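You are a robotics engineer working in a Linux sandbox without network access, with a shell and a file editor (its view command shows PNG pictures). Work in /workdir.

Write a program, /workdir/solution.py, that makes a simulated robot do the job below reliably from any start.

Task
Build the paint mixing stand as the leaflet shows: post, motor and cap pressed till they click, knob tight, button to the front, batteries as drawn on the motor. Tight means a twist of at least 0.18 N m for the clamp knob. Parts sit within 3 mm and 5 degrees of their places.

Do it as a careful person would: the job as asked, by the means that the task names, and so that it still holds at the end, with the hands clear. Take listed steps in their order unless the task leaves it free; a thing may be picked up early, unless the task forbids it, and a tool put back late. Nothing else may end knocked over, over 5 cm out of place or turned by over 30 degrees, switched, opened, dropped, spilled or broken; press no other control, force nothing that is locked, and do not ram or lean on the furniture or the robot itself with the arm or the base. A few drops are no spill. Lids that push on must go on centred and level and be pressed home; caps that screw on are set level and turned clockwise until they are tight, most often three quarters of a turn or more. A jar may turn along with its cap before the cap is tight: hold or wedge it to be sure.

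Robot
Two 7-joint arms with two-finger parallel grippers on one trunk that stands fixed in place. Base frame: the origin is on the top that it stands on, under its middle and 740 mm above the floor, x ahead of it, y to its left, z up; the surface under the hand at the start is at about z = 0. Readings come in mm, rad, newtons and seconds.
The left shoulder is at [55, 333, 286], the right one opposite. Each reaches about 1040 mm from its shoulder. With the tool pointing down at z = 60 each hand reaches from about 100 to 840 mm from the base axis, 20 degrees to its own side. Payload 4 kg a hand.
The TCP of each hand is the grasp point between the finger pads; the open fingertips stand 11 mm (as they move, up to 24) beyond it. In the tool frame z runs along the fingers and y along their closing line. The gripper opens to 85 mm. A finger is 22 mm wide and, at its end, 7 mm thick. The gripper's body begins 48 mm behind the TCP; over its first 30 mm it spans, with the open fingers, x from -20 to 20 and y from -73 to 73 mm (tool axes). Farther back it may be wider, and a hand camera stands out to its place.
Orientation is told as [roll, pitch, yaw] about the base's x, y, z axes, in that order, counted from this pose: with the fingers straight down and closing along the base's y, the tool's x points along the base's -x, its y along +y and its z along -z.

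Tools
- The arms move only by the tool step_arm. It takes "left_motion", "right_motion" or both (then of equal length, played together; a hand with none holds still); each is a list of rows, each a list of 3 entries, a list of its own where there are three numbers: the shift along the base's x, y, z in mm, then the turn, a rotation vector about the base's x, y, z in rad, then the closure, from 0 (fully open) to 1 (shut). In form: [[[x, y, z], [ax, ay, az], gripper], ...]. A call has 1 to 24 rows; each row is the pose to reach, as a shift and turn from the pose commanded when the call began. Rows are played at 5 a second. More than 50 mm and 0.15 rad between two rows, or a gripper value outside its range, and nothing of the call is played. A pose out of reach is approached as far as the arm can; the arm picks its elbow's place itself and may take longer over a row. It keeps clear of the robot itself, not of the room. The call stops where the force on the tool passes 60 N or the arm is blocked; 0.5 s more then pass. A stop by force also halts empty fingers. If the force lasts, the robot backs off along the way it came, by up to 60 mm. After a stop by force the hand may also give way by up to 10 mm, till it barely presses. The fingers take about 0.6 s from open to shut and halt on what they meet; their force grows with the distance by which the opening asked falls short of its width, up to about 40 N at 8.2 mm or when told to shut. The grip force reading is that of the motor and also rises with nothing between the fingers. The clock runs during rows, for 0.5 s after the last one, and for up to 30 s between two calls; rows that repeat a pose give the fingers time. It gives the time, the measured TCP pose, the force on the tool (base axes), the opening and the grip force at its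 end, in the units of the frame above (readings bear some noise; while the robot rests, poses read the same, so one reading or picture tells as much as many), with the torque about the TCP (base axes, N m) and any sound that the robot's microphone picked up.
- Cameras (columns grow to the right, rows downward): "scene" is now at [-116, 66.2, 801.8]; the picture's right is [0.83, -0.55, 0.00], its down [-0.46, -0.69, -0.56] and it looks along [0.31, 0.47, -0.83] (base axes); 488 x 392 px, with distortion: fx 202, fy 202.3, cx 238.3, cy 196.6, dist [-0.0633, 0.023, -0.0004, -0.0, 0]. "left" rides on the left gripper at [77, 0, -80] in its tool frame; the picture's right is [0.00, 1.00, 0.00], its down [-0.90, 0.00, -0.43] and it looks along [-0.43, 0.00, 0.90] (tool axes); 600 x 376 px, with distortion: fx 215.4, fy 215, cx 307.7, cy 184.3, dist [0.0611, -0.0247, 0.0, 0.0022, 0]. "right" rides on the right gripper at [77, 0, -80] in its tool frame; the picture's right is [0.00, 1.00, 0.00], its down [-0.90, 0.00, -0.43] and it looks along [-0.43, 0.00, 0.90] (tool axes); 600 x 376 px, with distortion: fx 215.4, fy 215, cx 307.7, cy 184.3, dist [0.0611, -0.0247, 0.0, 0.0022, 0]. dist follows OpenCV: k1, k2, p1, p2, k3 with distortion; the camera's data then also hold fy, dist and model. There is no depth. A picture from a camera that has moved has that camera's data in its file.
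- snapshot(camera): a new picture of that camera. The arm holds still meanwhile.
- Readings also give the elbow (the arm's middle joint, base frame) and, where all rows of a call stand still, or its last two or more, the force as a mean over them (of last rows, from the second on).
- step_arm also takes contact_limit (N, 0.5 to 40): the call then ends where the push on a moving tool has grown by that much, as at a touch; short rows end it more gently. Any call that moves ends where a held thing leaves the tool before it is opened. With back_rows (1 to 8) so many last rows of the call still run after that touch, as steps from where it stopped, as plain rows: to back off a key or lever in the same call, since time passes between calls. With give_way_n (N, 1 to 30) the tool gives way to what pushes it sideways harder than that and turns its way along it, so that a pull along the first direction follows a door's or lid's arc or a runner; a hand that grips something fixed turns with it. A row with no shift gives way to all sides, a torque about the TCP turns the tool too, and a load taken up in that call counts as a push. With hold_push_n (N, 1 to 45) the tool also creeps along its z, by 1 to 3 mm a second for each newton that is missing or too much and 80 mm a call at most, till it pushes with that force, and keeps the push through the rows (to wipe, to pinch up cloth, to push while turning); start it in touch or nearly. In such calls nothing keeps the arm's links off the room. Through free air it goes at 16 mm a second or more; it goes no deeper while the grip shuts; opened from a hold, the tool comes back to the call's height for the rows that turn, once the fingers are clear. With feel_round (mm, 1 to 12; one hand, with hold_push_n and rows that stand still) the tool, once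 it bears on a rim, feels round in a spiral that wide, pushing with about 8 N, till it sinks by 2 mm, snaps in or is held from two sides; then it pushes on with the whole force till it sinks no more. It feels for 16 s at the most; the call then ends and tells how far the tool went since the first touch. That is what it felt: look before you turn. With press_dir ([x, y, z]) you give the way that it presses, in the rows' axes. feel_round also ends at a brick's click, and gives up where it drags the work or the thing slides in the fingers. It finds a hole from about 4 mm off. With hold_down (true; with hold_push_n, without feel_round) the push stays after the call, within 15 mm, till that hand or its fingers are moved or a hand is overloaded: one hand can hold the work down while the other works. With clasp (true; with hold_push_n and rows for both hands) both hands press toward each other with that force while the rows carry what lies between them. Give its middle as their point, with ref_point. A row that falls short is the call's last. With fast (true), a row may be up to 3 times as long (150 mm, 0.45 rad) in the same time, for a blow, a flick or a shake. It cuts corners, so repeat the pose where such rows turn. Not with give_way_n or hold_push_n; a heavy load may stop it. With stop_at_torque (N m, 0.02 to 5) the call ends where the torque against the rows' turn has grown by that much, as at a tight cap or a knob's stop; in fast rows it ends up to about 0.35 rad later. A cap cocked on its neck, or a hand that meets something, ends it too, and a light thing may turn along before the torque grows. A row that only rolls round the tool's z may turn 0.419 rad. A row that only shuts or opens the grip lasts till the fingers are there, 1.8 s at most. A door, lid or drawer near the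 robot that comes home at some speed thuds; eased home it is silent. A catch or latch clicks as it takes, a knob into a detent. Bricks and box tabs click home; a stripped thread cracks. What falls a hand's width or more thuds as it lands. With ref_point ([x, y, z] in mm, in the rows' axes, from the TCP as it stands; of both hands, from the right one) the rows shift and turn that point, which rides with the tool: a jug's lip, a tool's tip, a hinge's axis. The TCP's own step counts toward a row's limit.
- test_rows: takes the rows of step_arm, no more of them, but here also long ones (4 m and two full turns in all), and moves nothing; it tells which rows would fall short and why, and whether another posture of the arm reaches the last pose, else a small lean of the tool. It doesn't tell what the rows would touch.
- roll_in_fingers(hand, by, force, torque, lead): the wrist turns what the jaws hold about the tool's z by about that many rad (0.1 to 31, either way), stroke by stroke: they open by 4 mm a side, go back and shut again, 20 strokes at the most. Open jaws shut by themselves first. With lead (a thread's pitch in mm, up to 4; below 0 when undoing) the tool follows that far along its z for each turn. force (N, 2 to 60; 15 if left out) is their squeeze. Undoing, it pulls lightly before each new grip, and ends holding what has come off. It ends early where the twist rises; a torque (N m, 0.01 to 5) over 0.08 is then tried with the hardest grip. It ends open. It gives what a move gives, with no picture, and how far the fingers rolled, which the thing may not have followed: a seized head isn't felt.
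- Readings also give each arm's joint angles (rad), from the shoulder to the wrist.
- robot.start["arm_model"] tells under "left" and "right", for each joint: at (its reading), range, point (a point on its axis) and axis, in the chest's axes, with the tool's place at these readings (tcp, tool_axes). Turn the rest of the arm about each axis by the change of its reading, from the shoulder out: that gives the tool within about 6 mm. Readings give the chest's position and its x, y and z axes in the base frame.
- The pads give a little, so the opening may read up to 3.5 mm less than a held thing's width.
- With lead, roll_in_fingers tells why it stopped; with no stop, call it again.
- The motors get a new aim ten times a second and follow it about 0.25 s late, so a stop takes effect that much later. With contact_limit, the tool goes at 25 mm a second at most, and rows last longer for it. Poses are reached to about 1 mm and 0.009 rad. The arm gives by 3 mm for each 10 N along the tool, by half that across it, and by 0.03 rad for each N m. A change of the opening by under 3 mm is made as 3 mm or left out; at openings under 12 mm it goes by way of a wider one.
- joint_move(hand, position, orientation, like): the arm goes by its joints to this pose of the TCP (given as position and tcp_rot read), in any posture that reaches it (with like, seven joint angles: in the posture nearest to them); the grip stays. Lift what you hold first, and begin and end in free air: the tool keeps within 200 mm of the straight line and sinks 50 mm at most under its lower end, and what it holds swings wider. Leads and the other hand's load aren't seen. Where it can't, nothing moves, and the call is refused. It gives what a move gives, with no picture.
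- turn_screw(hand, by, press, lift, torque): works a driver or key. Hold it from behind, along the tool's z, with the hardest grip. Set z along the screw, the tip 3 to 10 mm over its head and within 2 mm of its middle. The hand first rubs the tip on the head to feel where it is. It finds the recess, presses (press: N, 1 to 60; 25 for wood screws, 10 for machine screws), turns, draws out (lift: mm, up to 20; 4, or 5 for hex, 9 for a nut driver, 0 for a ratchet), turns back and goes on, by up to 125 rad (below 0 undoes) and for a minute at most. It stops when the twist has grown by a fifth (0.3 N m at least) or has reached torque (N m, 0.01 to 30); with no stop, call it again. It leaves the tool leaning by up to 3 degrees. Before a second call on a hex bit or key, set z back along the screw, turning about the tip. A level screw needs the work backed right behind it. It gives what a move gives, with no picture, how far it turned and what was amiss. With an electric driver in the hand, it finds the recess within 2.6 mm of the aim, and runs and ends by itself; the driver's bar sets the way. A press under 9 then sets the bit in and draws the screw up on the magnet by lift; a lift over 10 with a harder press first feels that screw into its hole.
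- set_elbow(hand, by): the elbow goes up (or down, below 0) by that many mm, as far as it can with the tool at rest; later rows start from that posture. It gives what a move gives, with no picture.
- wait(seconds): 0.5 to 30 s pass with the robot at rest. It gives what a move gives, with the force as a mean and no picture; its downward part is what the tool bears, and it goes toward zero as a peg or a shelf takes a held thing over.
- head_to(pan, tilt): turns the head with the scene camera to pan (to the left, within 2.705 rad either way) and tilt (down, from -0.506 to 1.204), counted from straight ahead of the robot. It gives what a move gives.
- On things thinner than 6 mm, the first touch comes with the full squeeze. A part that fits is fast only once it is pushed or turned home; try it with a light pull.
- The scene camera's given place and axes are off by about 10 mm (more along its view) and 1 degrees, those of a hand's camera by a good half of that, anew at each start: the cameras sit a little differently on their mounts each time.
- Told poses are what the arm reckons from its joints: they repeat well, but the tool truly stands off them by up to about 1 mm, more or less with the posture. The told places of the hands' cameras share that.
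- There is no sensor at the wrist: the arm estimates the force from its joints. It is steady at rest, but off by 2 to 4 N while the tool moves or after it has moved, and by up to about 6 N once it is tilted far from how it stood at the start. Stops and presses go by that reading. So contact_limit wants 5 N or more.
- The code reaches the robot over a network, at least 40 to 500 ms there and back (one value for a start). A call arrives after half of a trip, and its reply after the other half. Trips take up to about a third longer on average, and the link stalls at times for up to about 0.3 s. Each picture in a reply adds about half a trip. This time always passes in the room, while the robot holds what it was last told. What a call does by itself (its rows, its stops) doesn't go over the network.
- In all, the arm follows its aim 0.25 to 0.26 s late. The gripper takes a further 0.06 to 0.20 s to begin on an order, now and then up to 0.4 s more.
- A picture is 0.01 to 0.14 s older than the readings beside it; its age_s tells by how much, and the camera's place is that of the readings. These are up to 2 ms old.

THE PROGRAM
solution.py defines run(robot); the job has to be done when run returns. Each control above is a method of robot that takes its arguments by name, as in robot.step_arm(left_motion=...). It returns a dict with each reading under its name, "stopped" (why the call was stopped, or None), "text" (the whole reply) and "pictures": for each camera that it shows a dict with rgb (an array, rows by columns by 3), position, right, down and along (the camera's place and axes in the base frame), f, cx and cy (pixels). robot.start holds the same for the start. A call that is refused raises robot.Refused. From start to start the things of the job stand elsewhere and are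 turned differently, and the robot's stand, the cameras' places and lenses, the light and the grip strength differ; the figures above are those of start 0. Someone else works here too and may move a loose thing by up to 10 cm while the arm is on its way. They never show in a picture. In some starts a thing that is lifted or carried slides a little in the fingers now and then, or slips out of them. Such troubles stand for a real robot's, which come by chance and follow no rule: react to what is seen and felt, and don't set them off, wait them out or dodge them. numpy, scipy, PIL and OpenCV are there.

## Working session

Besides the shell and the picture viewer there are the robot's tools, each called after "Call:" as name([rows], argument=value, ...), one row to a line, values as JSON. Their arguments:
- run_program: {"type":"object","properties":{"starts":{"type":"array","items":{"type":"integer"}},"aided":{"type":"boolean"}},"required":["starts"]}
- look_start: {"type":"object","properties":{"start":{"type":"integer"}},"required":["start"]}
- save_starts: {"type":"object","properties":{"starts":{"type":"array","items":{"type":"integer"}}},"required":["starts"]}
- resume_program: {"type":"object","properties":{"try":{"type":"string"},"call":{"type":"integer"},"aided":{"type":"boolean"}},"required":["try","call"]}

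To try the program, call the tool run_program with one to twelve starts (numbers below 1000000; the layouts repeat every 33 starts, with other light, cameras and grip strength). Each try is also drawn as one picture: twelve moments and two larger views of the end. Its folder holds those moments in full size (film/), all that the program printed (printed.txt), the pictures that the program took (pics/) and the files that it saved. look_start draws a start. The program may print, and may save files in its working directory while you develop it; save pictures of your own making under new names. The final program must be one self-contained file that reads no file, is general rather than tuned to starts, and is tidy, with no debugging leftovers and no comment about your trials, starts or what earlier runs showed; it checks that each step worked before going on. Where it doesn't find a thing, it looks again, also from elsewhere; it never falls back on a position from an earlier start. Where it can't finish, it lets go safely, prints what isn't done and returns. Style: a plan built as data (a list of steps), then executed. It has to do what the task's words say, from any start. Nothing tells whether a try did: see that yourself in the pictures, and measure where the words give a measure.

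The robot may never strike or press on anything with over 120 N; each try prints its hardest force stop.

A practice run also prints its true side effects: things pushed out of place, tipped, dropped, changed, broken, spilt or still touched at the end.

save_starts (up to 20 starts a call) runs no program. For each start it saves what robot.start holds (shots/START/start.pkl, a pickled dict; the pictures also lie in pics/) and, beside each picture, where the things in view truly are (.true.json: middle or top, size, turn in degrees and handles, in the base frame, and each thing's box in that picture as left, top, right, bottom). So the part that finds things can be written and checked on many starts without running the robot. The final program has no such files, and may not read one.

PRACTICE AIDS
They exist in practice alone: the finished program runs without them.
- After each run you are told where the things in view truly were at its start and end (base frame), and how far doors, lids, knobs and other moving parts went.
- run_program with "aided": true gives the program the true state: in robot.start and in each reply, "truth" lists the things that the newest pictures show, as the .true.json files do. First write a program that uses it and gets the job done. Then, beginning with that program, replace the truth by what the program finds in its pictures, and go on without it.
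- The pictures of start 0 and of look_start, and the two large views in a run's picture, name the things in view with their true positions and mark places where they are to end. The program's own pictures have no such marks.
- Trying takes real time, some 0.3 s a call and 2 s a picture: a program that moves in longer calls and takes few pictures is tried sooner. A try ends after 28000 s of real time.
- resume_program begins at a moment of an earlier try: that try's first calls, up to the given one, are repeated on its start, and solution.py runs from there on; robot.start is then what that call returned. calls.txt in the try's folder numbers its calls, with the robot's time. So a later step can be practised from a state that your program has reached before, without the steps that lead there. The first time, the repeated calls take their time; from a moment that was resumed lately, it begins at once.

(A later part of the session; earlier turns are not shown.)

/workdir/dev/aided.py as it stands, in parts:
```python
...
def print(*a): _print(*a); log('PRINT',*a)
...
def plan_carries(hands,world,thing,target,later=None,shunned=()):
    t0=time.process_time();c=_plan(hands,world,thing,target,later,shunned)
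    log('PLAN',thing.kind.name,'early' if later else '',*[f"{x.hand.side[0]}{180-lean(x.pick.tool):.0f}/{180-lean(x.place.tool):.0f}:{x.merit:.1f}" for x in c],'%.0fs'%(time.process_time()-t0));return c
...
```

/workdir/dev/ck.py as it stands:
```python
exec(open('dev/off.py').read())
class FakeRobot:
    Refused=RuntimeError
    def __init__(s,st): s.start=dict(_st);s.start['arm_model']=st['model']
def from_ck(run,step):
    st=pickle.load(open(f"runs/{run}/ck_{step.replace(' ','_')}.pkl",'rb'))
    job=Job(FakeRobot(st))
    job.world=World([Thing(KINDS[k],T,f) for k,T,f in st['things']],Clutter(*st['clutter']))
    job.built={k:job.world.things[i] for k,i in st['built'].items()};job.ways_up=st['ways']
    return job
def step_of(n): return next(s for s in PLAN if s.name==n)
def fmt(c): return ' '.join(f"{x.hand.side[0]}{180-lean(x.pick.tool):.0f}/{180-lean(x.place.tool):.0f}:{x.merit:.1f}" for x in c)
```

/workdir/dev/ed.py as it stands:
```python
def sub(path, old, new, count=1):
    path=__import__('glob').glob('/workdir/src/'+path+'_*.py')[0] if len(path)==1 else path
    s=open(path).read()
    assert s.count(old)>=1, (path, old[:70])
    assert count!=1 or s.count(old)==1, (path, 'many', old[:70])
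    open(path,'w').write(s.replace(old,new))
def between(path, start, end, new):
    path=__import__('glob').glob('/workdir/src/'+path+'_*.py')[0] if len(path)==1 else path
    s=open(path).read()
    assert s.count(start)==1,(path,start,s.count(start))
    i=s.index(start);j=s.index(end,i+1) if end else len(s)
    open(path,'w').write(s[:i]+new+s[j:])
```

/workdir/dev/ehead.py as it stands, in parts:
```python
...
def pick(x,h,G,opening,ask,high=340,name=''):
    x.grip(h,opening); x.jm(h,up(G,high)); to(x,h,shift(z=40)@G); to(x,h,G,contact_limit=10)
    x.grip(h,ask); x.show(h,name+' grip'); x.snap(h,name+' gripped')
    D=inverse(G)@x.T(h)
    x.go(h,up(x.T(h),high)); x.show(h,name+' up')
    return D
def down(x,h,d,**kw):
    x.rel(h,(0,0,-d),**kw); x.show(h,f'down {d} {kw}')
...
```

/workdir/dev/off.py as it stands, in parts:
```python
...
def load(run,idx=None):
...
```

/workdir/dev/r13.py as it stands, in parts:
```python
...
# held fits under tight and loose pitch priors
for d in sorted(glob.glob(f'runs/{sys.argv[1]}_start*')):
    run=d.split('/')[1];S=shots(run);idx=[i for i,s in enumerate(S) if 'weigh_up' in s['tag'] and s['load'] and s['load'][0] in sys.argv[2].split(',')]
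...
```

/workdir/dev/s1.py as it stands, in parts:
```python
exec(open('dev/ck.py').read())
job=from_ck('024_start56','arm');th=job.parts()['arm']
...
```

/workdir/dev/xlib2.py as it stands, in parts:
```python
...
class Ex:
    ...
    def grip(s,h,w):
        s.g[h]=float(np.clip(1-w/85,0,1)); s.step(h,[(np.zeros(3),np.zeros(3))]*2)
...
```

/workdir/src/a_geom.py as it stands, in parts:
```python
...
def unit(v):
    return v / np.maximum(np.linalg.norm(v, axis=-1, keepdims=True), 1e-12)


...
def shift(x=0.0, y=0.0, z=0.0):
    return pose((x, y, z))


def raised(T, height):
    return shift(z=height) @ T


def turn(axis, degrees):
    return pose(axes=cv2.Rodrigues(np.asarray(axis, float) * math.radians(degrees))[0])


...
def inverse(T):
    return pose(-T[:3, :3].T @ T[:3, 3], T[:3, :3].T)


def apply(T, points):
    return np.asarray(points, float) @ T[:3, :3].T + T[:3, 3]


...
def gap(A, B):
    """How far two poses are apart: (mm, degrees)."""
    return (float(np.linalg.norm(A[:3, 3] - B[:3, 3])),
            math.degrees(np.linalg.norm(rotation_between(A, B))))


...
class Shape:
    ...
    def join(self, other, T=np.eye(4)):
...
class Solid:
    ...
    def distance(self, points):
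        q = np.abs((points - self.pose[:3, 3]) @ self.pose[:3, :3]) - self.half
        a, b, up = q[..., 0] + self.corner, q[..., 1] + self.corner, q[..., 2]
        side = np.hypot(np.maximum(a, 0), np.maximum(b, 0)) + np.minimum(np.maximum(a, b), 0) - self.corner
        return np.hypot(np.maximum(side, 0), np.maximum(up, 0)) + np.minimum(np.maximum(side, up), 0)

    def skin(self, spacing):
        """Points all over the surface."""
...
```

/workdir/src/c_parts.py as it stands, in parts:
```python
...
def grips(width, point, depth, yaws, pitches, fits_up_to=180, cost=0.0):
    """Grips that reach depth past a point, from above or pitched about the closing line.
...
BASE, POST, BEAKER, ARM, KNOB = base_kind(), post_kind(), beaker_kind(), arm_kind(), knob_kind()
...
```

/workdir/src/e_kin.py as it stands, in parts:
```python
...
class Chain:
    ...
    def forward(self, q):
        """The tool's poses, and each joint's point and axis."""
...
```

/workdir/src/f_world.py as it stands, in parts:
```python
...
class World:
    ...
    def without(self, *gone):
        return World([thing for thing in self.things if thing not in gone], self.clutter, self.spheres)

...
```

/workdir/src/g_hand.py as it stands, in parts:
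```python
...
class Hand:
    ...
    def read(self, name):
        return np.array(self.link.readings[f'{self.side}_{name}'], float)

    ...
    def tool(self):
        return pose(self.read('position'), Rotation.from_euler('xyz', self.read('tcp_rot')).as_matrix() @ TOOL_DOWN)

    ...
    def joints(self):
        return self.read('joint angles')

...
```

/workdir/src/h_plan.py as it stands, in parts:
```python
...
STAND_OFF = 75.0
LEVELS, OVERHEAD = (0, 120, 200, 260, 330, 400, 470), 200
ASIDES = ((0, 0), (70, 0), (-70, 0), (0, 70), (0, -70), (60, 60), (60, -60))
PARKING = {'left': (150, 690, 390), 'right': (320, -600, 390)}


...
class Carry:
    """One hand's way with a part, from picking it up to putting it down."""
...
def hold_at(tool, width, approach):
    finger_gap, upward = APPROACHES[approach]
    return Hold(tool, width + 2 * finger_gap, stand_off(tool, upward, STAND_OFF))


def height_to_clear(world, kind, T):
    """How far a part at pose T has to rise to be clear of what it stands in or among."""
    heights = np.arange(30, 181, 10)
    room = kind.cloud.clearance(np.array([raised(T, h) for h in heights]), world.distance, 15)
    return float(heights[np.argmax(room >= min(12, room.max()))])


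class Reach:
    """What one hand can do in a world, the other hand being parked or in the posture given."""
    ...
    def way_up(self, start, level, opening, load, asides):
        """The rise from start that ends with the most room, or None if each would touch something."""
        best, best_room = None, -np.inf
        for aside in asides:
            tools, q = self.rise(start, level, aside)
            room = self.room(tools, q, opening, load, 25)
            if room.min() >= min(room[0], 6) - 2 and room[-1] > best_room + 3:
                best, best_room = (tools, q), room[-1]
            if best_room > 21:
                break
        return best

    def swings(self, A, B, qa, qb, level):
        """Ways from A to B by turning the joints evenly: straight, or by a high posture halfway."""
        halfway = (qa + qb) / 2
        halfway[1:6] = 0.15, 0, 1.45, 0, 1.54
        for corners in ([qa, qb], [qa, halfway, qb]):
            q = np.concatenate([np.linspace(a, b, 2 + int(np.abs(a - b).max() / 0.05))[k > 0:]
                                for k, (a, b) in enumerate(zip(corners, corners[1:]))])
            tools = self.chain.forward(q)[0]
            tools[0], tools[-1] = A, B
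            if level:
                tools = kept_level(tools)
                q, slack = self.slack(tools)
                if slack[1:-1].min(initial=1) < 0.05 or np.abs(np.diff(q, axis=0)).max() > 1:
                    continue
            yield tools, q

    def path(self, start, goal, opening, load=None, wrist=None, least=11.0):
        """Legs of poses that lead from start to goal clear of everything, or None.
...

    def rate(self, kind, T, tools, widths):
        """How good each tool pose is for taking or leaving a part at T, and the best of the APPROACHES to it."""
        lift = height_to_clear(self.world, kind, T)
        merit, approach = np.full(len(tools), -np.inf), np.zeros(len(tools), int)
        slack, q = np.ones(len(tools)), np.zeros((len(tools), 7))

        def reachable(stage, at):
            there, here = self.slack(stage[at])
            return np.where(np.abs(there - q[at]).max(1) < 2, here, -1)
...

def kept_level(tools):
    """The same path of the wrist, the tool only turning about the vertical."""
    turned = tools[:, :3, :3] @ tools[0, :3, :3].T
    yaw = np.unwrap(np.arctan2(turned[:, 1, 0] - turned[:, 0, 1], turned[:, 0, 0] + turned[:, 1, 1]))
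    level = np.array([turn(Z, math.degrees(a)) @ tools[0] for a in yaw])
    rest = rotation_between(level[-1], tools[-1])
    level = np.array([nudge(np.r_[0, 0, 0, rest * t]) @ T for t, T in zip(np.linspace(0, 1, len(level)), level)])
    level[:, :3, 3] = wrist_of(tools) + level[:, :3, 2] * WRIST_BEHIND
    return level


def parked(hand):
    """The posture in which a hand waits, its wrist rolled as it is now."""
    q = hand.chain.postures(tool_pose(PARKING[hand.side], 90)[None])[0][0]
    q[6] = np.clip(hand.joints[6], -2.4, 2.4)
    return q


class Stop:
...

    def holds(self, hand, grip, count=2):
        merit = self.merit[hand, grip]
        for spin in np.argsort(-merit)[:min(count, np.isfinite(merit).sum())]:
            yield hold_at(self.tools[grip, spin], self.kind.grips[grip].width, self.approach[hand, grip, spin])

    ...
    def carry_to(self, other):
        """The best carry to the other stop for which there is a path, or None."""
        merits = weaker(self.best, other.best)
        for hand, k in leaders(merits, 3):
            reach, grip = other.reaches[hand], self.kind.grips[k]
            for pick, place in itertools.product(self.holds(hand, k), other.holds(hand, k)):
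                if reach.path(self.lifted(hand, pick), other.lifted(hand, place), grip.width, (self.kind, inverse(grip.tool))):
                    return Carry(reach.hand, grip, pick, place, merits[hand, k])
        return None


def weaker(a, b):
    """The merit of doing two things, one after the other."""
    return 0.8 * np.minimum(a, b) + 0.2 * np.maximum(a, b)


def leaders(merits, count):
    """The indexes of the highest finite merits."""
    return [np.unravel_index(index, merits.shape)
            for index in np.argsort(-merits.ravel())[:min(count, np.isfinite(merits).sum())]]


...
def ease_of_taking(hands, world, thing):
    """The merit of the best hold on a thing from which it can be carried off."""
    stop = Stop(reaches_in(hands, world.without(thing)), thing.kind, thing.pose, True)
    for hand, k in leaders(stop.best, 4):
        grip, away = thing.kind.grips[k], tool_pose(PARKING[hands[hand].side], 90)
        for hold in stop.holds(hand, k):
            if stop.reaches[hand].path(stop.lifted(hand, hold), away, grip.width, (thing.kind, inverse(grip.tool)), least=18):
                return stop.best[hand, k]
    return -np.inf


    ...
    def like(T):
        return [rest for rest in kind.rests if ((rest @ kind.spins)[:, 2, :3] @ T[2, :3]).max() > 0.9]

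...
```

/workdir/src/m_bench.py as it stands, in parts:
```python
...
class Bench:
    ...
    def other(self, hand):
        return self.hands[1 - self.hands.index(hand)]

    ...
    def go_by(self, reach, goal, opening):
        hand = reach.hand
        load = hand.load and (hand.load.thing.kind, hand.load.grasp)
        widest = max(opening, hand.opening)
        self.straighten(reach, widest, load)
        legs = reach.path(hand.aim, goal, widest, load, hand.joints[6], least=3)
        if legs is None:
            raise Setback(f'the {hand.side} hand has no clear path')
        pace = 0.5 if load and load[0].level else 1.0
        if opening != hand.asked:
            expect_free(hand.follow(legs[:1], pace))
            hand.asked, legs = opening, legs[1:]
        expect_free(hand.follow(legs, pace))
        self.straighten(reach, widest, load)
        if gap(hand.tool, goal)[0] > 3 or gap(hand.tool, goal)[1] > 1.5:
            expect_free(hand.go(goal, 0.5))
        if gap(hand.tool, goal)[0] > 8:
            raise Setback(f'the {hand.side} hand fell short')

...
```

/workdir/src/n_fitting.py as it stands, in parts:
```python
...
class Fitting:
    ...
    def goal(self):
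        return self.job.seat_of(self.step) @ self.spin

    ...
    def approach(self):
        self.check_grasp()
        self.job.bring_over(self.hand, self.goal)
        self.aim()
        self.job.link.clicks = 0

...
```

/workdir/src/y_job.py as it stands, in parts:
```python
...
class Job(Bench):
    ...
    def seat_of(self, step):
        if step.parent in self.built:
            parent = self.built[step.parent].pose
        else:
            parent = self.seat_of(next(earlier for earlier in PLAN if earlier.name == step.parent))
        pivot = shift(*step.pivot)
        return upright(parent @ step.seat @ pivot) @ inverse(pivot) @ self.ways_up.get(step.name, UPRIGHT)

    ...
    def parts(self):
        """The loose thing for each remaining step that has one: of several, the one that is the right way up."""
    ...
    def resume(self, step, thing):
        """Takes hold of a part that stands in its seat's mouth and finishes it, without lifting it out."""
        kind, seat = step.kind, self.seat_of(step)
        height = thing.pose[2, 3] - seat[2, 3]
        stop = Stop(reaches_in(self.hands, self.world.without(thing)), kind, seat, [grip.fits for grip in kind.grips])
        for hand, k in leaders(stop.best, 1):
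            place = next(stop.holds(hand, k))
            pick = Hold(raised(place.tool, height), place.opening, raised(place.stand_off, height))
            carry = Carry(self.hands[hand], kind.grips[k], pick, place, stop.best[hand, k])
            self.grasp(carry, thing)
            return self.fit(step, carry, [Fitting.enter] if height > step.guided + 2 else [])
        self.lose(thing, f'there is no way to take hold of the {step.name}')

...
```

```bash
cd /workdir && grep -H "^PRINT.*\(been moved\|not where it was\|met something\|not in its seat\)" runs/0{18,20,21,23,24}_*/log.txt | cut -c6-120; grep -B14 -A3 "arm is not in its seat" runs/024_start51/log.txt | cut -c1-170;  sed -n '/arm is not in its seat/,/CHECKPOINT knob/p' runs/024_start51/log.txt | grep -v "^#" | cut -c1-170
```

```text
018_start28/log.txt:PRINT cap: the cap has been moved
018_start9/log.txt:PRINT knob: the knob has been moved
020_start12/log.txt:PRINT knob: the knob is not where it was
021_start40/log.txt:PRINT motor: the motor is not where it was
021_start40/log.txt:PRINT motor: the motor is not where it was
021_start41/log.txt:PRINT arm: the hand met something on its way to the arm
021_start41/log.txt:PRINT arm: the arm is not in its seat
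023_start46/log.txt:PRINT arm: the arm has been moved
024_start51/log.txt:PRINT arm: the arm is not in its seat
024_start56/log.txt:PRINT arm: the arm has been moved
  enter arm proud 8.7 off [-0.3 -1.2]
#185 t399 step_ l 8 {'hold_push_n': 8} [296.5 427.4 167.1] [  0.4 -15.4  90.6] F [ 0.  -4.3  1.8] w 42.0 46.7
  hold_on arm proud 4.6 off [ 0.2 -1.6]
#186 t401 step_ l 8 {'hold_push_n': 15} [295.3 426.9 160.9] [  0.4 -16.   90. ] F [-5.4 -4.4 13.8] w 42.0 46.8
  hold_on arm proud -1.5 off [-0.9 -1.8]
#187 t403 step_ l 2  [295.2 427.  161.2] [  0.4 -15.7  90. ] F [-1.3 -0.4  0.9] w 56.0 0.1
#188 t405 step_ l 5  [296.5 408.1 227.9] [  0.3 -15.7  90.4] F [-2.1 -0.9 -1.6] w 56.0 0.1
  [57] SITS arm 0.73/140 [ 0.4 -0.9  6.4] [ 6.6 -0.3 -0.7] TRUE [295.0, 434.0, 139.0] -90.0 7 120.0
#190 t407 step_ l 6  [295.9 434.8 278. ] [  0.3 -13.9 120.3] F [-0.4 -0.4 -1.5] w 84.7 0.1
  [58] SITS arm 0.72/237 [ 0.2 -1.2  6.5] [ 6.5 -0.2 -0.6] TRUE [295.0, 434.0, 139.0] -90.0 7 120.0
#192 t412 step_ l 21  [296.1 469.7 272.9] [ -0.3 -27.8 -89.6] F [ 0.7 -3.1 -0.4] w 84.7 0.1
  [59] SITS arm 0.70/345 [ 0.2 -0.8  5.7] [ 6.4  0.1 -0.6] TRUE [295.0, 434.0, 139.0] -90.0 7 120.0
#194 t416 step_ l 14  [295.1 435.7 277. ] [  0.3 -13.9   0.1] F [ 2.1 -2.1 -0.7] w 84.7 0.2
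  [60] SITS arm 0.70/498 [ 0.3 -0.8  6. ] [ 6.3  0.3 -0.5] TRUE [295.0, 434.0, 139.0] -90.0 7 120.0
PRINT arm: the arm is not in its seat
#196 t417 step_ l 2  [295.4 435.8 277.2] [  0.3 -13.9  -0.1] F [ 2.2 -2.2 -0.7] w 84.7 0.1
#198 t422 step_ l 18  [312.5 465.2 274.1] [  -0.2  -28.  -120. ] F [ 0.5 -2.2  0. ] w 84.7 0.1
#200 t426 step_ l 14  [326.  418.4 274.1] [  0.  -27.9 149.8] F [-0.7 -1.   0.2] w 84.7 0.0
PRINT arm: the arm is not in its seat
  [63] STAND 3 0.63 base [0.5 0.8 0.1] l0.0/0 post [ 0.5 -0.1  0.2] l0.1/0
  [63] SITS arm 0.76/434 [0.5 0.1 5.8] [ 6.4 -0.8 -0.4] TRUE [295.0, 434.0, 139.0] -90.0 7 120.0
  [63] SITS arm 0.76/434 [0.5 0.1 5.8] [ 6.4 -0.8 -0.4] TRUE [295.0, 434.0, 139.0] -90.0 7 120.0
  [63] SITS arm 0.76/434 [0.5 0.1 5.9] [ 6.4 -0.7 -0.4] TRUE [295.0, 434.0, 139.0] -90.0 7 120.0
  [63] SITS arm 0.51/441 [ 0.4 -0.3  6. ] [ 4.6  0.6 -1.1] TRUE [295.0, 434.0, 139.0] -90.0 7 120.0
  [63] SITS arm 0.40/448 [ 0.1 -1.1  6.3] [ 0.8  0.8 -1.7] TRUE [295.0, 434.0, 139.0] -90.0 7 120.0
  [63] SITS arm 0.26/467 [-0.2 -1.7  8. ] [-3.1 -1.6 -0.9] TRUE [295.0, 434.0, 139.0] -90.0 7 120.0
  [63] SITS arm 0.20/475 [ 1.4 -0.7 22.8] [ 1.  -3.2 -0.5] TRUE [295.0, 434.0, 139.0] -90.0 7 120.0
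  [64] SEE arm [296.4 435.4 144.4] y-89.4 l0.0 0.56/132 0.56/132 2nd 0.58/134 TRUE [295.0, 434.0, 139.0] -90.0 7 120.0
  [65] SEE arm [296.7 433.6 144.4] y-89.1 l0.0 0.42/155 0.42/155 2nd 0.42/176 TRUE [295.0, 434.0, 139.0] -90.0 7 120.0
  hold_on arm proud 6.0 off [ 0.1 -1.4]
  hold_on arm proud 5.7 off [ 0.2 -1.4]
  [66] HELD arm [296.  434.5 138. ] y-90.0 l7.3 0.38 0.38 0.39 0.38 0.37 2nd 0.72 slid [-0.7  0.1  6.4] [-0.   7.2  0.3] TRUE [295.0, 434.0, 138.0] -90.0 7 119.0
CHECKPOINT knob 212 cpu 70
```

```bash
cd /workdir && cat > dev/s2.py <<'E'
exec(open('dev/ck.py').read())
# how high loads are carried
names=sys.argv[2].split(',');res=collections.defaultdict(list)
for d in sorted(glob.glob(f'runs/{sys.argv[1]}_start*')):
    run=d[5:]
    for n in names:
        if not os.path.exists(f"{d}/ck_{n.replace(' ','_')}.pkl"): continue
        job=from_ck(run,n);sp=step_of(n);th=job.parts().get(n)
        if th is None or (sp.drawn and not job.ways_up): continue
        t0=time.process_time();C=plan_carries(job.hands,job.world,th,job.seat_of(sp));t1=time.process_time()-t0;out=[]
        for c in C:
            W=job.world.without(th);R=Reach(c.hand,job.other(c.hand),W);g=inverse(c.grip.tool)
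            A=raised(c.pick.tool,height_to_clear(W,th.kind,c.pick.tool@g));B=raised(c.place.tool,height_to_clear(W,th.kind,c.goal))
            legs=R.path(A,B,c.grip.width,(th.kind,g),least=3);P=np.concatenate(legs)
            z=np.array([apply(T@g,th.kind.skin[::5])[:,2].min() for T in P])
            out.append(f'{z.max():.0f}' if z.max()>max(z[0],z[-1])+8 else '.')
        res[n].append('+'.join(out)+(f'({t1:.0f}s)' if t1>8 else '') if C else 'NONE')
for n in res: print(n,*res[n])
E
(python dev/s2.py '02[34]' beaker,post,arm,knob,cap > /tmp/a.txt &  python dev/s2.py '02[34]' "whisk,motor,right battery" > /tmp/b.txt; wait; cat /tmp/a.txt /tmp/b.txt)
```

```text
beaker 318 312 311 311 311 265 318 . 312 318 311 311 125 311 311
post 123 317 124 165 165 165 165 123 165 127 165 120 120 165 120
arm 228 358 336 358 229 358 228 228 363 229 228 358 232 364
knob 225 343+231 367 225 300 351+225 90+227 225 300 229 225 225 351+225
cap 291 296 291 291 291 290 .+290 336+295 293 291 291 293 .+295
whisk 182 181 185 181 183 181 . . 180 180 181 181 181
motor 238 237 238 237 341+310+237(24s) .+310+244(24s) 237 150+43+240(18s) 291+310+237(25s) .+237(12s) 238 165+310+242(26s) 341+310+237(26s)
right battery 322 321 322 321 321 321 322 321 321 321 321 321 321
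```

```bash
cd /workdir && python - <<'E'
exec(open('dev/ed.py').read())
sub('h','''LEVELS, OVERHEAD = (0, 120, 200, 260, 330, 400, 470), 200
''','''LEVELS, OVERHEAD = (0, 120, 200, 260, 330, 400, 470), 200
GLIDE_HEIGHTS, BOWS, AMPLE_ROOM = (0, 15, 30, 60, 90, 135), (0, 50, -50, 100, -100), 21
HIGH, TUCKED = (0.15, 0, 1.45, 0, 1.54), (-0.3, 0, 1.9, 0, 1.54)
''')
sub('h','''            if best_room > 21:
                break
        return best

    def swings''','''            if best_room > AMPLE_ROOM:
                break
        return best

    def swings''')
between('h','    def swings(self','    def rate(self','''    def by_joints(self, A, B, corners, level):
        """The poses and postures from A to B when the joints turn evenly from corner to corner."""
        q = np.concatenate([np.linspace(a, b, 2 + int(np.abs(a - b).max() / 0.05))[k > 0:]
                            for k, (a, b) in enumerate(zip(corners, corners[1:]))])
        tools = self.chain.forward(q)[0]
        tools[0], tools[-1] = A, B
        return self.followed(kept_level(tools)) if level else (tools, q)

    def followed(self, tools):
        """The poses with their postures, or None if the arm cannot go along them."""
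        q, slack = self.slack(tools)
        return (tools, q) if slack[1:-1].min(initial=1) >= 0.05 and np.abs(np.diff(q, axis=0)).max() < 1 else None

    def swings(self, A, B, qa, qb, level):
        """Ways from A to B by turning the joints: straight, by a high posture halfway, or with the hand tucked in."""
        def folded(q, posture):
            return np.r_[q[0], posture, q[6]]

        for between in ([], [folded((qa + qb) / 2, HIGH)], [folded(qa, TUCKED), folded(qb, TUCKED)]):
            yield self.by_joints(A, B, [qa, *between, qb], level)

    def glides(self, A, B, qa, qb, level):
        """Ways from A to B at their own height: straight, or bowed to a side."""
        way, side = self.by_joints(A, B, [qa, qb], level), unit(np.cross(B[:3, 3] - A[:3, 3], Z) + 1e-6)
        for bow in BOWS if way else ():
            tools, share = way[0].copy(), np.linspace(0, 1, len(way[0]))[:, None]
            tools[:, :3, 3] = A[:3, 3] + share * (B[:3, 3] - A[:3, 3]) + bow * np.sin(math.pi * share) * side
            yield self.followed(tools) if len(tools) > 5 or not bow else None

    def path(self, start, goal, opening, load=None, wrist=None, least=11.0, low=False):
        """Legs of poses that lead from start to goal clear of everything, or None.

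        An empty hand goes over the tops of all loose things where it can, as they may have been moved.
        With low, the load is kept from where it could fall far."""
        lowest, top = 0 if load or gap(start, goal)[0] < 40 else OVERHEAD, max(start[2, 3], goal[2, 3])
        trials = [(self.glides, ASIDES[:1], level) for level in (0, *np.add(top, GLIDE_HEIGHTS))] if low else []
        trials += itertools.product([self.swings], (ASIDES[:1], ASIDES), sorted(LEVELS, key=lambda level: level < lowest))
        best, best_room, tried = None, least - 3, set()
        for ways_across, asides, level in trials:
            if best_room > 11 and asides is ASIDES:
                break
            ways = [self.way_up(end, level, opening, load, asides) for end in (start, goal)]
            if None in ways:
                continue
            (up, qu), (down, qd) = ways
            if (ways_across, up.tobytes(), down.tobytes()) in tried:
                continue
            tried.add((ways_across, up.tobytes(), down.tobytes()))
            if wrist is not None:
                qu[:, 6] += np.rint((wrist - qu[0, 6]) / (2 * math.pi)) * 2 * math.pi
            for across, q in filter(None, ways_across(up[-1], down[-1], qu[-1], qd[-1], load and load[0].level)):
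                room = self.room(across, q, opening, load, 25).min()
                if room > min(best_room + 3, AMPLE_ROOM):
                    best, best_room = [up, across, down[::-1]], room
                if best_room > AMPLE_ROOM:
                    return best
        return best

''')
sub('h','''    def holds(self, hand, grip, count=2):
        merit = self.merit[hand, grip]
        for spin in np.argsort(-merit)[:min(count, np.isfinite(merit).sum())]:
''','''    def holds(self, hand, grip, like=None):
        """The two best holds by a grip, with the wrist rolled little from how it is in a like hold."""
        merit = self.merit[hand, grip]
        if like:
            roll = self.reaches[hand].slack(np.r_[like.tool[None], self.tools[grip]])[0][:, 6]
            merit = merit - 0.1 * np.abs(roll[1:] - roll[0])
        for spin in np.argsort(-merit)[:min(2, np.isfinite(merit).sum())]:
''')
sub('h','''            for pick, place in itertools.product(self.holds(hand, k), other.holds(hand, k)):
''','''            for pick, place in ((pick, place) for place in other.holds(hand, k) for pick in self.holds(hand, k, place)):
''')
sub('m','hand.joints[6], least=3)','hand.joints[6], least=3, low=bool(load))')
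E
sed -i 's/least=3)/least=3,low=True)/' dev/s2.py
(python dev/s2.py '02[34]' beaker,post,arm,knob,cap > /tmp/a.txt &  python dev/s2.py '02[34]' "whisk,motor,right battery" > /tmp/b.txt; wait; cat /tmp/a.txt /tmp/b.txt)
```

```text
beaker 318 . . . . 183 63 . . . . . 78 . .
post 83 317 83 121 121 120 120 83 120 83 120 83 83 120 83
arm 183 183 . 358 183 358 183 183 363 184 228 358 184 364
knob 187 343+187 367 187 307 351+187 90+187 188 262 187 187 187 120+202
cap 291 291 291 290 291 290 .+290 165+290 290 291 291 290 .+290
whisk 181 181 182 181 181 180 186 178 180 180 181 181 181
motor 208 207 208 207 60+42+207(25s) .+165+207(27s) 207 45+44+207(20s) 291+210+207(26s) .+207(12s) 207 120+310+207(26s) 165+166+207(24s)
right battery 292 291 292 291 291 291 292 291 291 291 291 291 291
```

```bash
cd /workdir && cat > dev/s3.py <<'E'
exec(open('dev/ck.py').read())
for run,n in [('023_start44','beaker'),('023_start49','beaker'),('023_start48','arm'),('023_start45','post')]:
    job=from_ck(run,n);sp=step_of(n);th=job.parts()[n]
    c=plan_carries(job.hands,job.world,th,job.seat_of(sp))[0]
    W=job.world.without(th);R=Reach(c.hand,job.other(c.hand),W);g=inverse(c.grip.tool)
    A=raised(c.pick.tool,height_to_clear(W,th.kind,c.pick.tool@g));B=raised(c.place.tool,height_to_clear(W,th.kind,c.goal))
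    print(run,n,fmt([c]),A[:3,3],B[:3,3],R.slack(np.array([A,B]))[0])
    for h in (0,15,30,60,90,135):
        top=max(A[2,3],B[2,3])+h
        ways=[R.way_up(e,top,c.grip.width,(th.kind,g),ASIDES[:1]) for e in (A,B)]
        if None in ways: print(h,'noway',[w is None for w in ways]);continue
        (u,qu),(d,qd)=ways;out=[]
        for w in R.glides(u[-1],d[-1],qu[-1],qd[-1],th.kind.level):
            if w is None: out.append('X');continue
            r=R.room(*w,c.grip.width,(th.kind,g),25);out.append(f'{r.min():.0f}@{np.argmin(r)/len(r):.1f}')
        print('  ',h,*out)
E
python dev/s3.py
```

```text
023_start44 beaker r15/15:2.9 [173.77 317.89 105.33] [293.11 382.91 123.33] [[ 1.27  1.03 -0.    0.86 -0.27  1.29 -1.4 ]
 [ 1.31  1.08 -0.    0.69  0.14  1.15  2.58]]
   0 X X X -4@0.3 X
   15 X X X 4@0.0 X
30 noway [True, False]
60 noway [True, False]
90 noway [True, False]
135 noway [True, False]
023_start49 beaker l0/0:3.3 [ 109.65 -174.86  101.73] [294.34  84.76 119.73] [[ 1.47  0.68 -0.    1.58  0.    0.88  1.44]
 [ 0.8   0.36  0.    2.13 -0.    0.65  1.55]]
   0 13@0.0 8@0.5 13@0.0 -13@0.5 0@0.3
   15 13@0.0 11@0.5 13@0.0 -12@0.5 2@0.3
   30 13@0.0 13@0.0 13@0.0 -12@0.5 4@0.3
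   60 13@0.0 13@0.0 13@0.0 -6@0.5 8@0.3
   90 15@0.0 15@0.0 15@0.0 -6@0.5 11@0.3
   135 25@0.0 25@0.0 25@0.0 11@0.5 17@0.3
023_start48 arm r0/0:3.1 [182.19 171.78  55.16] [295.09 233.92 193.65] [[ 1.33  0.77 -0.    1.58  0.    0.79  0.38]
 [ 1.17  0.81 -0.    0.99  0.    1.34  0.4 ]]
   0 14@0.8 14@0.8 5@0.2 14@0.9 -15@0.2
   15 24@0.0 24@0.0 7@0.2 24@0.0 -8@0.4
   30 25@0.0 25@0.0 18@0.2 25@0.0 -8@0.4
   60 25@0.0 25@0.0 25@0.0 25@0.0 -8@0.4
   90 25@0.0 25@0.0 25@0.0 25@0.0 -4@0.4
   135 25@0.0 25@0.0 25@0.0 25@0.0 4@0.3
023_start45 post r30/57:1.4 [327.59 376.52  61.03] [244.77 218.17 148.7 ] [[ 1.38  1.13  0.    0.88  0.56  0.92 -1.32]
 [ 1.    0.66  0.    2.21 -2.43  0.77 -0.22]]
   0 9@0.0 9@0.0 9@0.0 9@0.0 4@0.6
   15 7@0.0 7@0.0 7@0.0 7@0.0 7@0.0
   30 8@0.0 8@0.0 8@0.0 8@0.0 8@0.0
   60 11@0.0 11@0.0 11@0.0 11@0.0 11@0.0
   90 9@0.0 9@0.0 9@0.0 9@0.0 9@0.0
   135 18@0.0 18@0.0 18@0.0 16@0.6 18@0.0
```

```bash
cd /workdir && python - <<'E'
exec(open('dev/ed.py').read())
between('h','    def path(self, start','    def rate(self','''    def crossings(self, start, goal, opening, load, wrist, trials):
        """Legs up from start, across and down to goal, with the room at each pose across, for each of the trials."""
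        tried = set()
        for ways_across, asides, level in trials:
            ways = [self.way_up(end, level, opening, load, asides) for end in (start, goal)]
            if None in ways:
                continue
            (up, qu), (down, qd) = ways
            if (up.tobytes(), down.tobytes()) in tried:
                continue
            tried.add((up.tobytes(), down.tobytes()))
            if wrist is not None:
                qu[:, 6] += np.rint((wrist - qu[0, 6]) / (2 * math.pi)) * 2 * math.pi
            for across, q in filter(None, ways_across(up[-1], down[-1], qu[-1], qd[-1], load and load[0].level)):
                yield [up, across, down[::-1]], self.room(across, q, opening, load, 25)

    def path(self, start, goal, opening, load=None, wrist=None, least=11.0):
        """Legs of poses that lead from start to goal clear of everything, or None.

        An empty hand goes over the tops of all loose things where it can, as they may have been moved."""
        lowest = 0 if load or gap(start, goal)[0] < 40 else OVERHEAD
        best, best_room = None, least - 3
        for asides in (ASIDES[:1], ASIDES):
            trials = [(self.swings, asides, level) for level in sorted(LEVELS, key=lambda level: level < lowest)]
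            for legs, room in self.crossings(start, goal, opening, load, wrist, trials):
                if room.min() > best_room + 3:
                    best, best_room = legs, room.min()
                if best_room > AMPLE_ROOM:
                    break
            if best_room > 11:
                break
        return best

    def low_path(self, start, goal, opening, load, wrist=None, heights=GLIDE_HEIGHTS):
        """Legs that keep a load as low as there is room for, so that it cannot fall far; or None."""
        levels = (0, *np.add(max(start[2, 3], goal[2, 3]), heights))
        for legs, room in self.crossings(start, goal, opening, load, wrist, [(self.glides, ASIDES[:1], z) for z in levels]):
            if room.min() > (np.clip(room[[0, -1]].min() - 1, 11, AMPLE_ROOM) if load[0].level else AMPLE_ROOM):
                return legs
        return None

''')
between('h','    def holds(self, hand, grip','def weaker','''    def hold(self, hand, grip, spin=None):
        """The hold by a hand and a grip at one of the part's spins, or at the best one."""
        spin = np.argmax(self.merit[hand, grip]) if spin is None else spin
        return hold_at(self.tools[grip, spin], self.kind.grips[grip].width, self.approach[hand, grip, spin])

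    def lifted(self, hand, hold):
        return raised(hold.tool, height_to_clear(self.reaches[hand].world, self.kind, self.pose))

    def pairs(self, other, hand, grip):
        """A few unlike pairs of holds here and at the other stop: good ones with little roll of the wrist between."""
        here, there = (stop.reaches[hand].slack(stop.tools[grip])[0][:, 6] for stop in (self, other))
        merits = self.merit[hand, grip][:, None] + other.merit[hand, grip] - 0.1 * np.abs(here[:, None] - there)
        for _ in range(4):
            for a, b in leaders(merits, 1):
                yield self.hold(hand, grip, a), other.hold(hand, grip, b)
                merits[np.ix_(np.abs(here - here[a]) < 0.6, np.abs(there - there[b]) < 0.6)] = -np.inf

    def carry_to(self, other):
        """The best carry to the other stop for which there is a path, a low one for what may spill; or None."""
        merits = weaker(self.best, other.best)
        trials = [(functools.partial(Reach.low_path, heights=GLIDE_HEIGHTS[:3]), 10)] if self.kind.level else []
        for path, count in trials + [(Reach.path, 3)]:
            for hand, k in leaders(merits, count):
                reach, grip = other.reaches[hand], self.kind.grips[k]
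                for pick, place in self.pairs(other, hand, k):
                    ends = self.lifted(hand, pick), other.lifted(hand, place)
                    if path(reach, *ends, grip.width, (self.kind, inverse(grip.tool))):
                        return Carry(reach.hand, grip, pick, place, merits[hand, k])
        return None


''')
sub('h','''        for hold in stop.holds(hand, k):
            if stop.reaches[hand].path(stop.lifted(hand, hold), away, grip.width, (thing.kind, inverse(grip.tool)), least=18):
                return stop.best[hand, k]
''','''        for spin, in leaders(stop.merit[hand, k], 2):
            lifted = stop.lifted(hand, stop.hold(hand, k, spin))
            if stop.reaches[hand].path(lifted, away, grip.width, (thing.kind, inverse(grip.tool)), least=18):
                return stop.best[hand, k]
''')
sub('y','place = next(stop.holds(hand, k))','place = stop.hold(hand, k)')
sub('m','''        legs = reach.path(hand.aim, goal, widest, load, hand.joints[6], least=3, low=bool(load))
''','''        way = hand.aim, goal, widest, load, hand.joints[6]
        legs = (load and reach.low_path(*way)) or reach.path(*way, least=3)
''')
sub('h','''        With low, the load is kept from where it could fall far.''','',0) if 'With low' in open('src/h_plan.py').read() else 0
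E
sed -i 's/legs=R.path(A,B,c.grip.width,(th.kind,g),least=3,low=True)/legs=R.low_path(A,B,c.grip.width,(th.kind,g)) or R.path(A,B,c.grip.width,(th.kind,g),least=3)/; s/out.append(f.{z.max():.0f}. if z.max()>max(z\[0\],z\[-1\])+8 else ...)/out.append(f"{z.max()-max(z[0],z[-1]):.0f}")/' dev/s2.py
(python dev/s2.py '02[0-4]' beaker > /tmp/a.txt;  python dev/s2.py '02[34]' post,arm,knob,cap >> /tmp/a.txt) &  python dev/s2.py '02[34]' "whisk,motor,right battery" > /tmp/b.txt; wait; cat /tmp/a.txt /tmp/b.txt
```

```text
beaker 0 0 0 0 0 0 0 15 0 0 0 0 0 0 0 0 0 0 0 0 0 0 0 0 0 0 0 0 0 0 0 0 0
post 15 249 15 53 53 367 52 15 52 15 52 15 15 52 15
arm 15 190 154 190 15 190 15 15 195 15 60 189 15 195
knob 15 313+15 195 15 135 273+15 60+15 15 90 15 15 15 60+15
cap 15 15 15 15 15 15 0+15 135+15 15 15 15 15 0+15
whisk 15 15 15 15 15 15 15 15 15 15 15 15 15
motor 15 15 15 15 30+12+15(22s) 0+135+15(23s) 15 15+13+15(18s) 261+180+15(24s) 0+15(11s) 15 90+280+15(26s) 135+135+15(25s)
right battery 15 15 15 15 15 15 15 15 15 15 15 15 15
```

```bash
cd /workdir && python - <<'E'
exec(open('dev/ed.py').read())
between('h','    def swings(self','    def glides','''    def swings(self, A, B, qa, qb, level):
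        """Ways from A to B by turning the joints: straight, or by a high posture halfway."""
        yield self.by_joints(A, B, [qa, qb], level)
        yield self.by_joints(A, B, [qa, folded((qa + qb) / 2, HIGH), qb], level)

    def tucks(self, A, B, qa, qb, level):
        """The way from A to B with the hand drawn in close to its shoulder."""
        yield self.by_joints(A, B, [qa, folded(qa, TUCKED), folded(qb, TUCKED), qb], level)

''')
sub('h','''        for asides in (ASIDES[:1], ASIDES):
            trials = [(self.swings, asides, level) for level in sorted(LEVELS, key=lambda level: level < lowest)]
            for legs, room in self.crossings(start, goal, opening, load, wrist, trials):
''','''        levels = sorted(LEVELS, key=lambda level: level < lowest)
        for ways_across, asides in ((self.swings, ASIDES[:1]), (self.swings, ASIDES), (self.tucks, ASIDES)):
            for legs, room in self.crossings(start, goal, opening, load, wrist, ways_across, asides, levels):
''')
sub('h','''wrist, trials):
        """Legs up from start, across and down to goal, with the room at each pose across, for each of the trials."""
        tried = set()
        for ways_across, asides, level in trials:
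''','''wrist, ways_across, asides, levels):
        """Legs up from start to each of the levels, across and down to goal, with the room at each pose across."""
        tried = set()
        for level in levels:
''')
sub('h','wrist, [(self.glides, ASIDES[:1], z) for z in levels]):','wrist, self.glides, ASIDES[:1], levels):')
sub('h','''def kept_level(tools):''','''def folded(q, posture):
    """A posture of the middle joints, with the first and the last joint as in q."""
    return np.r_[q[0], posture, q[6]]


def kept_level(tools):''')
E
cat > dev/s4.py <<'E'
exec(open('dev/ck.py').read())
job=from_ck('024_start56','arm');th=job.parts()['arm'];rng=np.random.default_rng(int(sys.argv[1]))
cases=[(-47,201.6,-124.4)]*(sys.argv[1]=='0')
W=job.world.without(th)
while len(cases)<int(sys.argv[2]):
    x,y,yaw=rng.uniform(-75,60),rng.uniform(110,290),rng.uniform(-180,180)
    P=apply(shift(x,y)@turn(Z,yaw)@ARM.rests[0],ARM.skin)+20*Z
    if W.distance(P,10).min()>8 and P[:,0].min()>-125: cases.append((x,y,yaw))
for x,y,yaw in cases:
    th.pose=shift(x,y)@turn(Z,yaw)@ARM.rests[0];t0=time.process_time()
    C=plan_carries(job.hands,job.world,th,job.seat_of(step_of('arm')));ok=''
    if C:
        h=C[0].hand;R=Reach(h,job.other(h),job.world);P=h.chain.forward(parked(h)[None])[0][0]
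        ok=bool(R.path(P,C[0].pick.stand_off,C[0].pick.opening,None,parked(h)[6],least=3))
    print('%.0f %.0f %.0f'%(x,y,yaw),fmt(C) or 'NONE',ok,'%.0fs'%(time.process_time()-t0),flush=True)
E
python dev/s4.py 0 14 > /tmp/a.txt & python dev/s4.py 1 14 > /tmp/b.txt; wait; cat /tmp/a.txt /tmp/b.txt
```

```text
-47 202 -124 l15/15:2.4 True 1s
11 159 -165 r15/15:3.1 True 0s
-35 186 -170 l30/30:2.7 True 1s
-58 231 53 l15/15:1.9 True 1s
8 179 179 r15/15:3.1 True 0s
18 180 -131 r0/0:2.8 True 0s
22 205 -68 r15/15:2.8 True 0s
-9 270 156 NONE  0s
-27 213 -64 r30/30:1.9 True 0s
5 171 -39 r15/15:3.1 True 0s
-64 260 103 l45/45:1.3 True 0s
-30 137 -18 r15/15:3.1 True 0s
33 152 -161 r0/0:3.1 True 0s
-20 146 -147 l15/15:2.9 True 1s
53 166 -28 r0/0:3.1 True 0s
37 184 18 r0/0:3.1 True 0s
-30 252 -71 l30/30:1.1 True 0s
-48 157 90 l0/0:0.9 l0/0:3.0 True 19s
-37 197 173 r15/15:3.1 True 0s
55 240 15 l45/45:2.0 l15/15:3.1 True 12s
-38 139 169 r15/15:3.1 True 0s
-5 131 44 r15/15:2.6 True 0s
30 220 150 r15/15:2.8 True 1s
-6 202 91 NONE  0s
-55 258 66 l30/30:2.7 r15/15:3.1 True 12s
-38 111 52 r15/15:2.3 True 0s
-46 225 110 l45/45:0.8 l15/15:3.1 True 11s
55 137 -6 r15/15:3.1 True 0s
```

```bash
cd /workdir && ls src dev runs | head -120 && wc -l src/* && cat src/g_hand.py
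```

```text
dev:
aided.py
ba.py
ba_004_start1.pkl
c1.py
c2.py
c3.py
c4.py
cal012.pkl
cal_014_start13.pkl
cal_014_start22.pkl
cal_014_start26.pkl
cal_016_start0.pkl
cal_016_start1.pkl
cal_016_start10.pkl
cal_016_start11.pkl
cal_016_start2.pkl
cal_016_start3.pkl
cal_016_start4.pkl
cal_016_start5.pkl
cal_016_start6.pkl
cal_016_start7.pkl
cal_016_start8.pkl
cal_016_start9.pkl
ck.py
cov.py
e1.py
e2.py
e3.py
e4.py
e5.py
e6.py
ed.py
ehead.py
emodels.py
f1.py
f2.py
f3.py
fake.py
g1.py
g2.py
joint.py
k1.py
k2.py
k3.py
k4.py
k5.py
k6.py
k7.py
lay.py
list.py
list.txt
m.png
m2.png
maps.py
mk.sh
mont.py
o1.txt
o2.txt
off.py
ortho.py
p1.py
p2.py
p3.py
p4.py
p5.py
p6.py
q1.py
q2.py
q3.py
q4.py
q5.py
q6.py
r1.py
r10.py
r11.py
r12.py
r13.py
r14.py
r15.py
r16.py
r17.py
r18.py
r19.py
r2.py
r20.py
r21.py
r3.py
r4.py
r5.py
r6.py
r7.py
r8.py
r9.py
s1.py
s2.py
s3.py
s4.py
sh.py
sum.sh
sv.txt
t1.py
t2.py
truth.py
w1.py
w_start0.pkl
w_start1.pkl
w_start10.pkl
w_start11.pkl
w_start13.pkl
w_start2.pkl
w_start22.pkl
w_start26.pkl
w_start3.pkl
w_start4.pkl
w_start5.pkl
w_start6.pkl
w_start7.pkl
w_start8.pkl
w_start9.pkl
   263 src/a_geom.py
    56 src/b_body.py
   216 src/c_parts.py
   213 src/d_view.py
    95 src/e_kin.py
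   109 src/f_world.py
   135 src/g_hand.py
   394 src/h_plan.py
    95 src/i_see.py
   293 src/j_find.py
    46 src/k_eyes.py
   346 src/m_bench.py
   147 src/n_fitting.py
   277 src/y_job.py
  2685 total
# ----------------------------------------------------------------------------
# Moving a hand
# ----------------------------------------------------------------------------

ROW_MM, ROW_DEGREES, CALL_ROWS = 44.0, 7.8, 22


class Setback(Exception):
    """Something went wrong that another attempt may put right."""


def expect_free(stopped):
    if stopped:
        raise Setback(f'a move was stopped: {stopped}')


class Link:
    """The robot, with its newest readings and the number of clicks heard since it was last set to 0."""

    def __init__(self, robot):
        self.robot, self.readings, self.clicks = robot, dict(robot.start), 0

    def call(self, control, **arguments):
        try:
            reply = getattr(self.robot, control)(**arguments)
        except self.robot.Refused as refusal:
            raise Setback(f'{control} was refused: {refusal}') from refusal
        self.readings.update(reply)
        self.clicks += any(line.startswith('heard') and ('snap' in line or 'click' in line)
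                           for line in reply['text'].splitlines())
        return reply


def line(A, B):
    mm, degrees = gap(A, B)
    return np.array([blend(A, B, t) for t in np.linspace(0, 1, 2 + int(max(mm / 15, degrees / 4)))])


def paced(leg, pace):
    """Runs of rows along a leg of poses; each run starts and ends gently and fits into one call."""
    steps = np.array([gap(A, B) for A, B in zip(leg, leg[1:])]).reshape(-1, 2) / [ROW_MM, ROW_DEGREES] / pace
    along = np.r_[0, np.cumsum(steps.max(1))]
    if along[-1] < 1e-3:
        return []
    runs = math.ceil(along[-1] / (CALL_ROWS - 2))
    rows = np.arange(math.ceil(along[-1] / runs + 1.6))
    speed = np.minimum(np.minimum(rows + 1, len(rows) - rows) / 2.5, 1)
    marks = (np.arange(runs)[:, None] + np.cumsum(speed) / speed.sum()) * along[-1] / runs
    index = np.minimum(np.interp(marks, along, np.arange(len(leg))), len(leg) - 1 - 1e-9)
    return [[blend(leg[int(i)], leg[int(i) + 1], i % 1) for i in run] for run in index]


@dataclass
class Load:
    """A thing in the fingers: its pose in the tool frame as last measured and as expected, and where it came from."""
    thing: Thing
    grasp: np.ndarray
    expected: np.ndarray
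    origin: np.ndarray
    carry: 'Carry'


class Hand:
    def __init__(self, link, side):
        self.link, self.side = link, side
        chest = pose(link.readings['chest position'], np.array(link.readings['chest axes'], float).T)
        self.chain = Chain(link.readings['arm_model'][side], chest)
        self.aim, self.asked = self.tool, min(self.opening, FULL_OPENING)
        self.load = None

    def read(self, name):
        return np.array(self.link.readings[f'{self.side}_{name}'], float)

    @property
    def tool(self):
        return pose(self.read('position'), Rotation.from_euler('xyz', self.read('tcp_rot')).as_matrix() @ TOOL_DOWN)

    @property
    def joints(self):
        return self.read('joint angles')

    @property
    def opening(self):
        return float(self.read('width'))

    @property
    def holding(self):
        return self.opening > self.asked + 1

    def command(self, control, **arguments):
        """A control that moves this hand in a way of its own."""
        reply = self.link.call(control, hand=self.side, **arguments)
        self.aim = self.tool
        return reply

    def play(self, poses, **options):
        """One call through the poses. Returns why it stopped early, or None."""
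        closure = 1 - self.asked / FULL_OPENING
        rows = [[(T[:3, 3] - self.aim[:3, 3]).tolist(), rotation_between(self.aim, T).tolist(), closure] for T in poses]
        stopped = self.link.call('step_arm', **{f'{self.side}_motion': rows}, **options)['stopped']
        astray = stopped or 'hold_push_n' in options or gap(poses[-1], self.tool)[0] > 2.5
        self.aim = self.tool if astray else blend(poses[-1], self.tool, 0.3)
        return stopped

    def follow(self, legs, pace=1.0, **options):
        """Goes along the legs. Returns why it stopped early, or None."""
        calls = [[]]
        for run in (run for leg in legs for run in paced(leg, pace)):
            if len(calls[-1]) + len(run) > CALL_ROWS:
                calls.append([])
            calls[-1] += run
        for poses in filter(None, calls):
            stopped = self.play(poses, **options)
            if stopped:
                return stopped
        return None

    def go(self, goal, pace=1.0, **options):
        return self.follow([line(self.aim, goal)], pace, **options)

    def stay(self, rows=2, **options):
        return self.play([self.aim] * rows, **options)

    def press(self, force, rows, **options):
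        """Pushes straight down for a while."""
        return self.stay(rows, hold_push_n=force, press_dir=[0.0, 0.0, -1.0], **options)

    def open_to(self, opening):
        opening = float(np.clip(opening, 0, FULL_OPENING))
        if abs(opening - self.asked) > 1:
            self.asked = opening
            for _ in range(4):
                self.stay()
                if abs(self.opening - opening) < 1.5 or (self.holding and self.read('finger_force') > 4):
                    break
```

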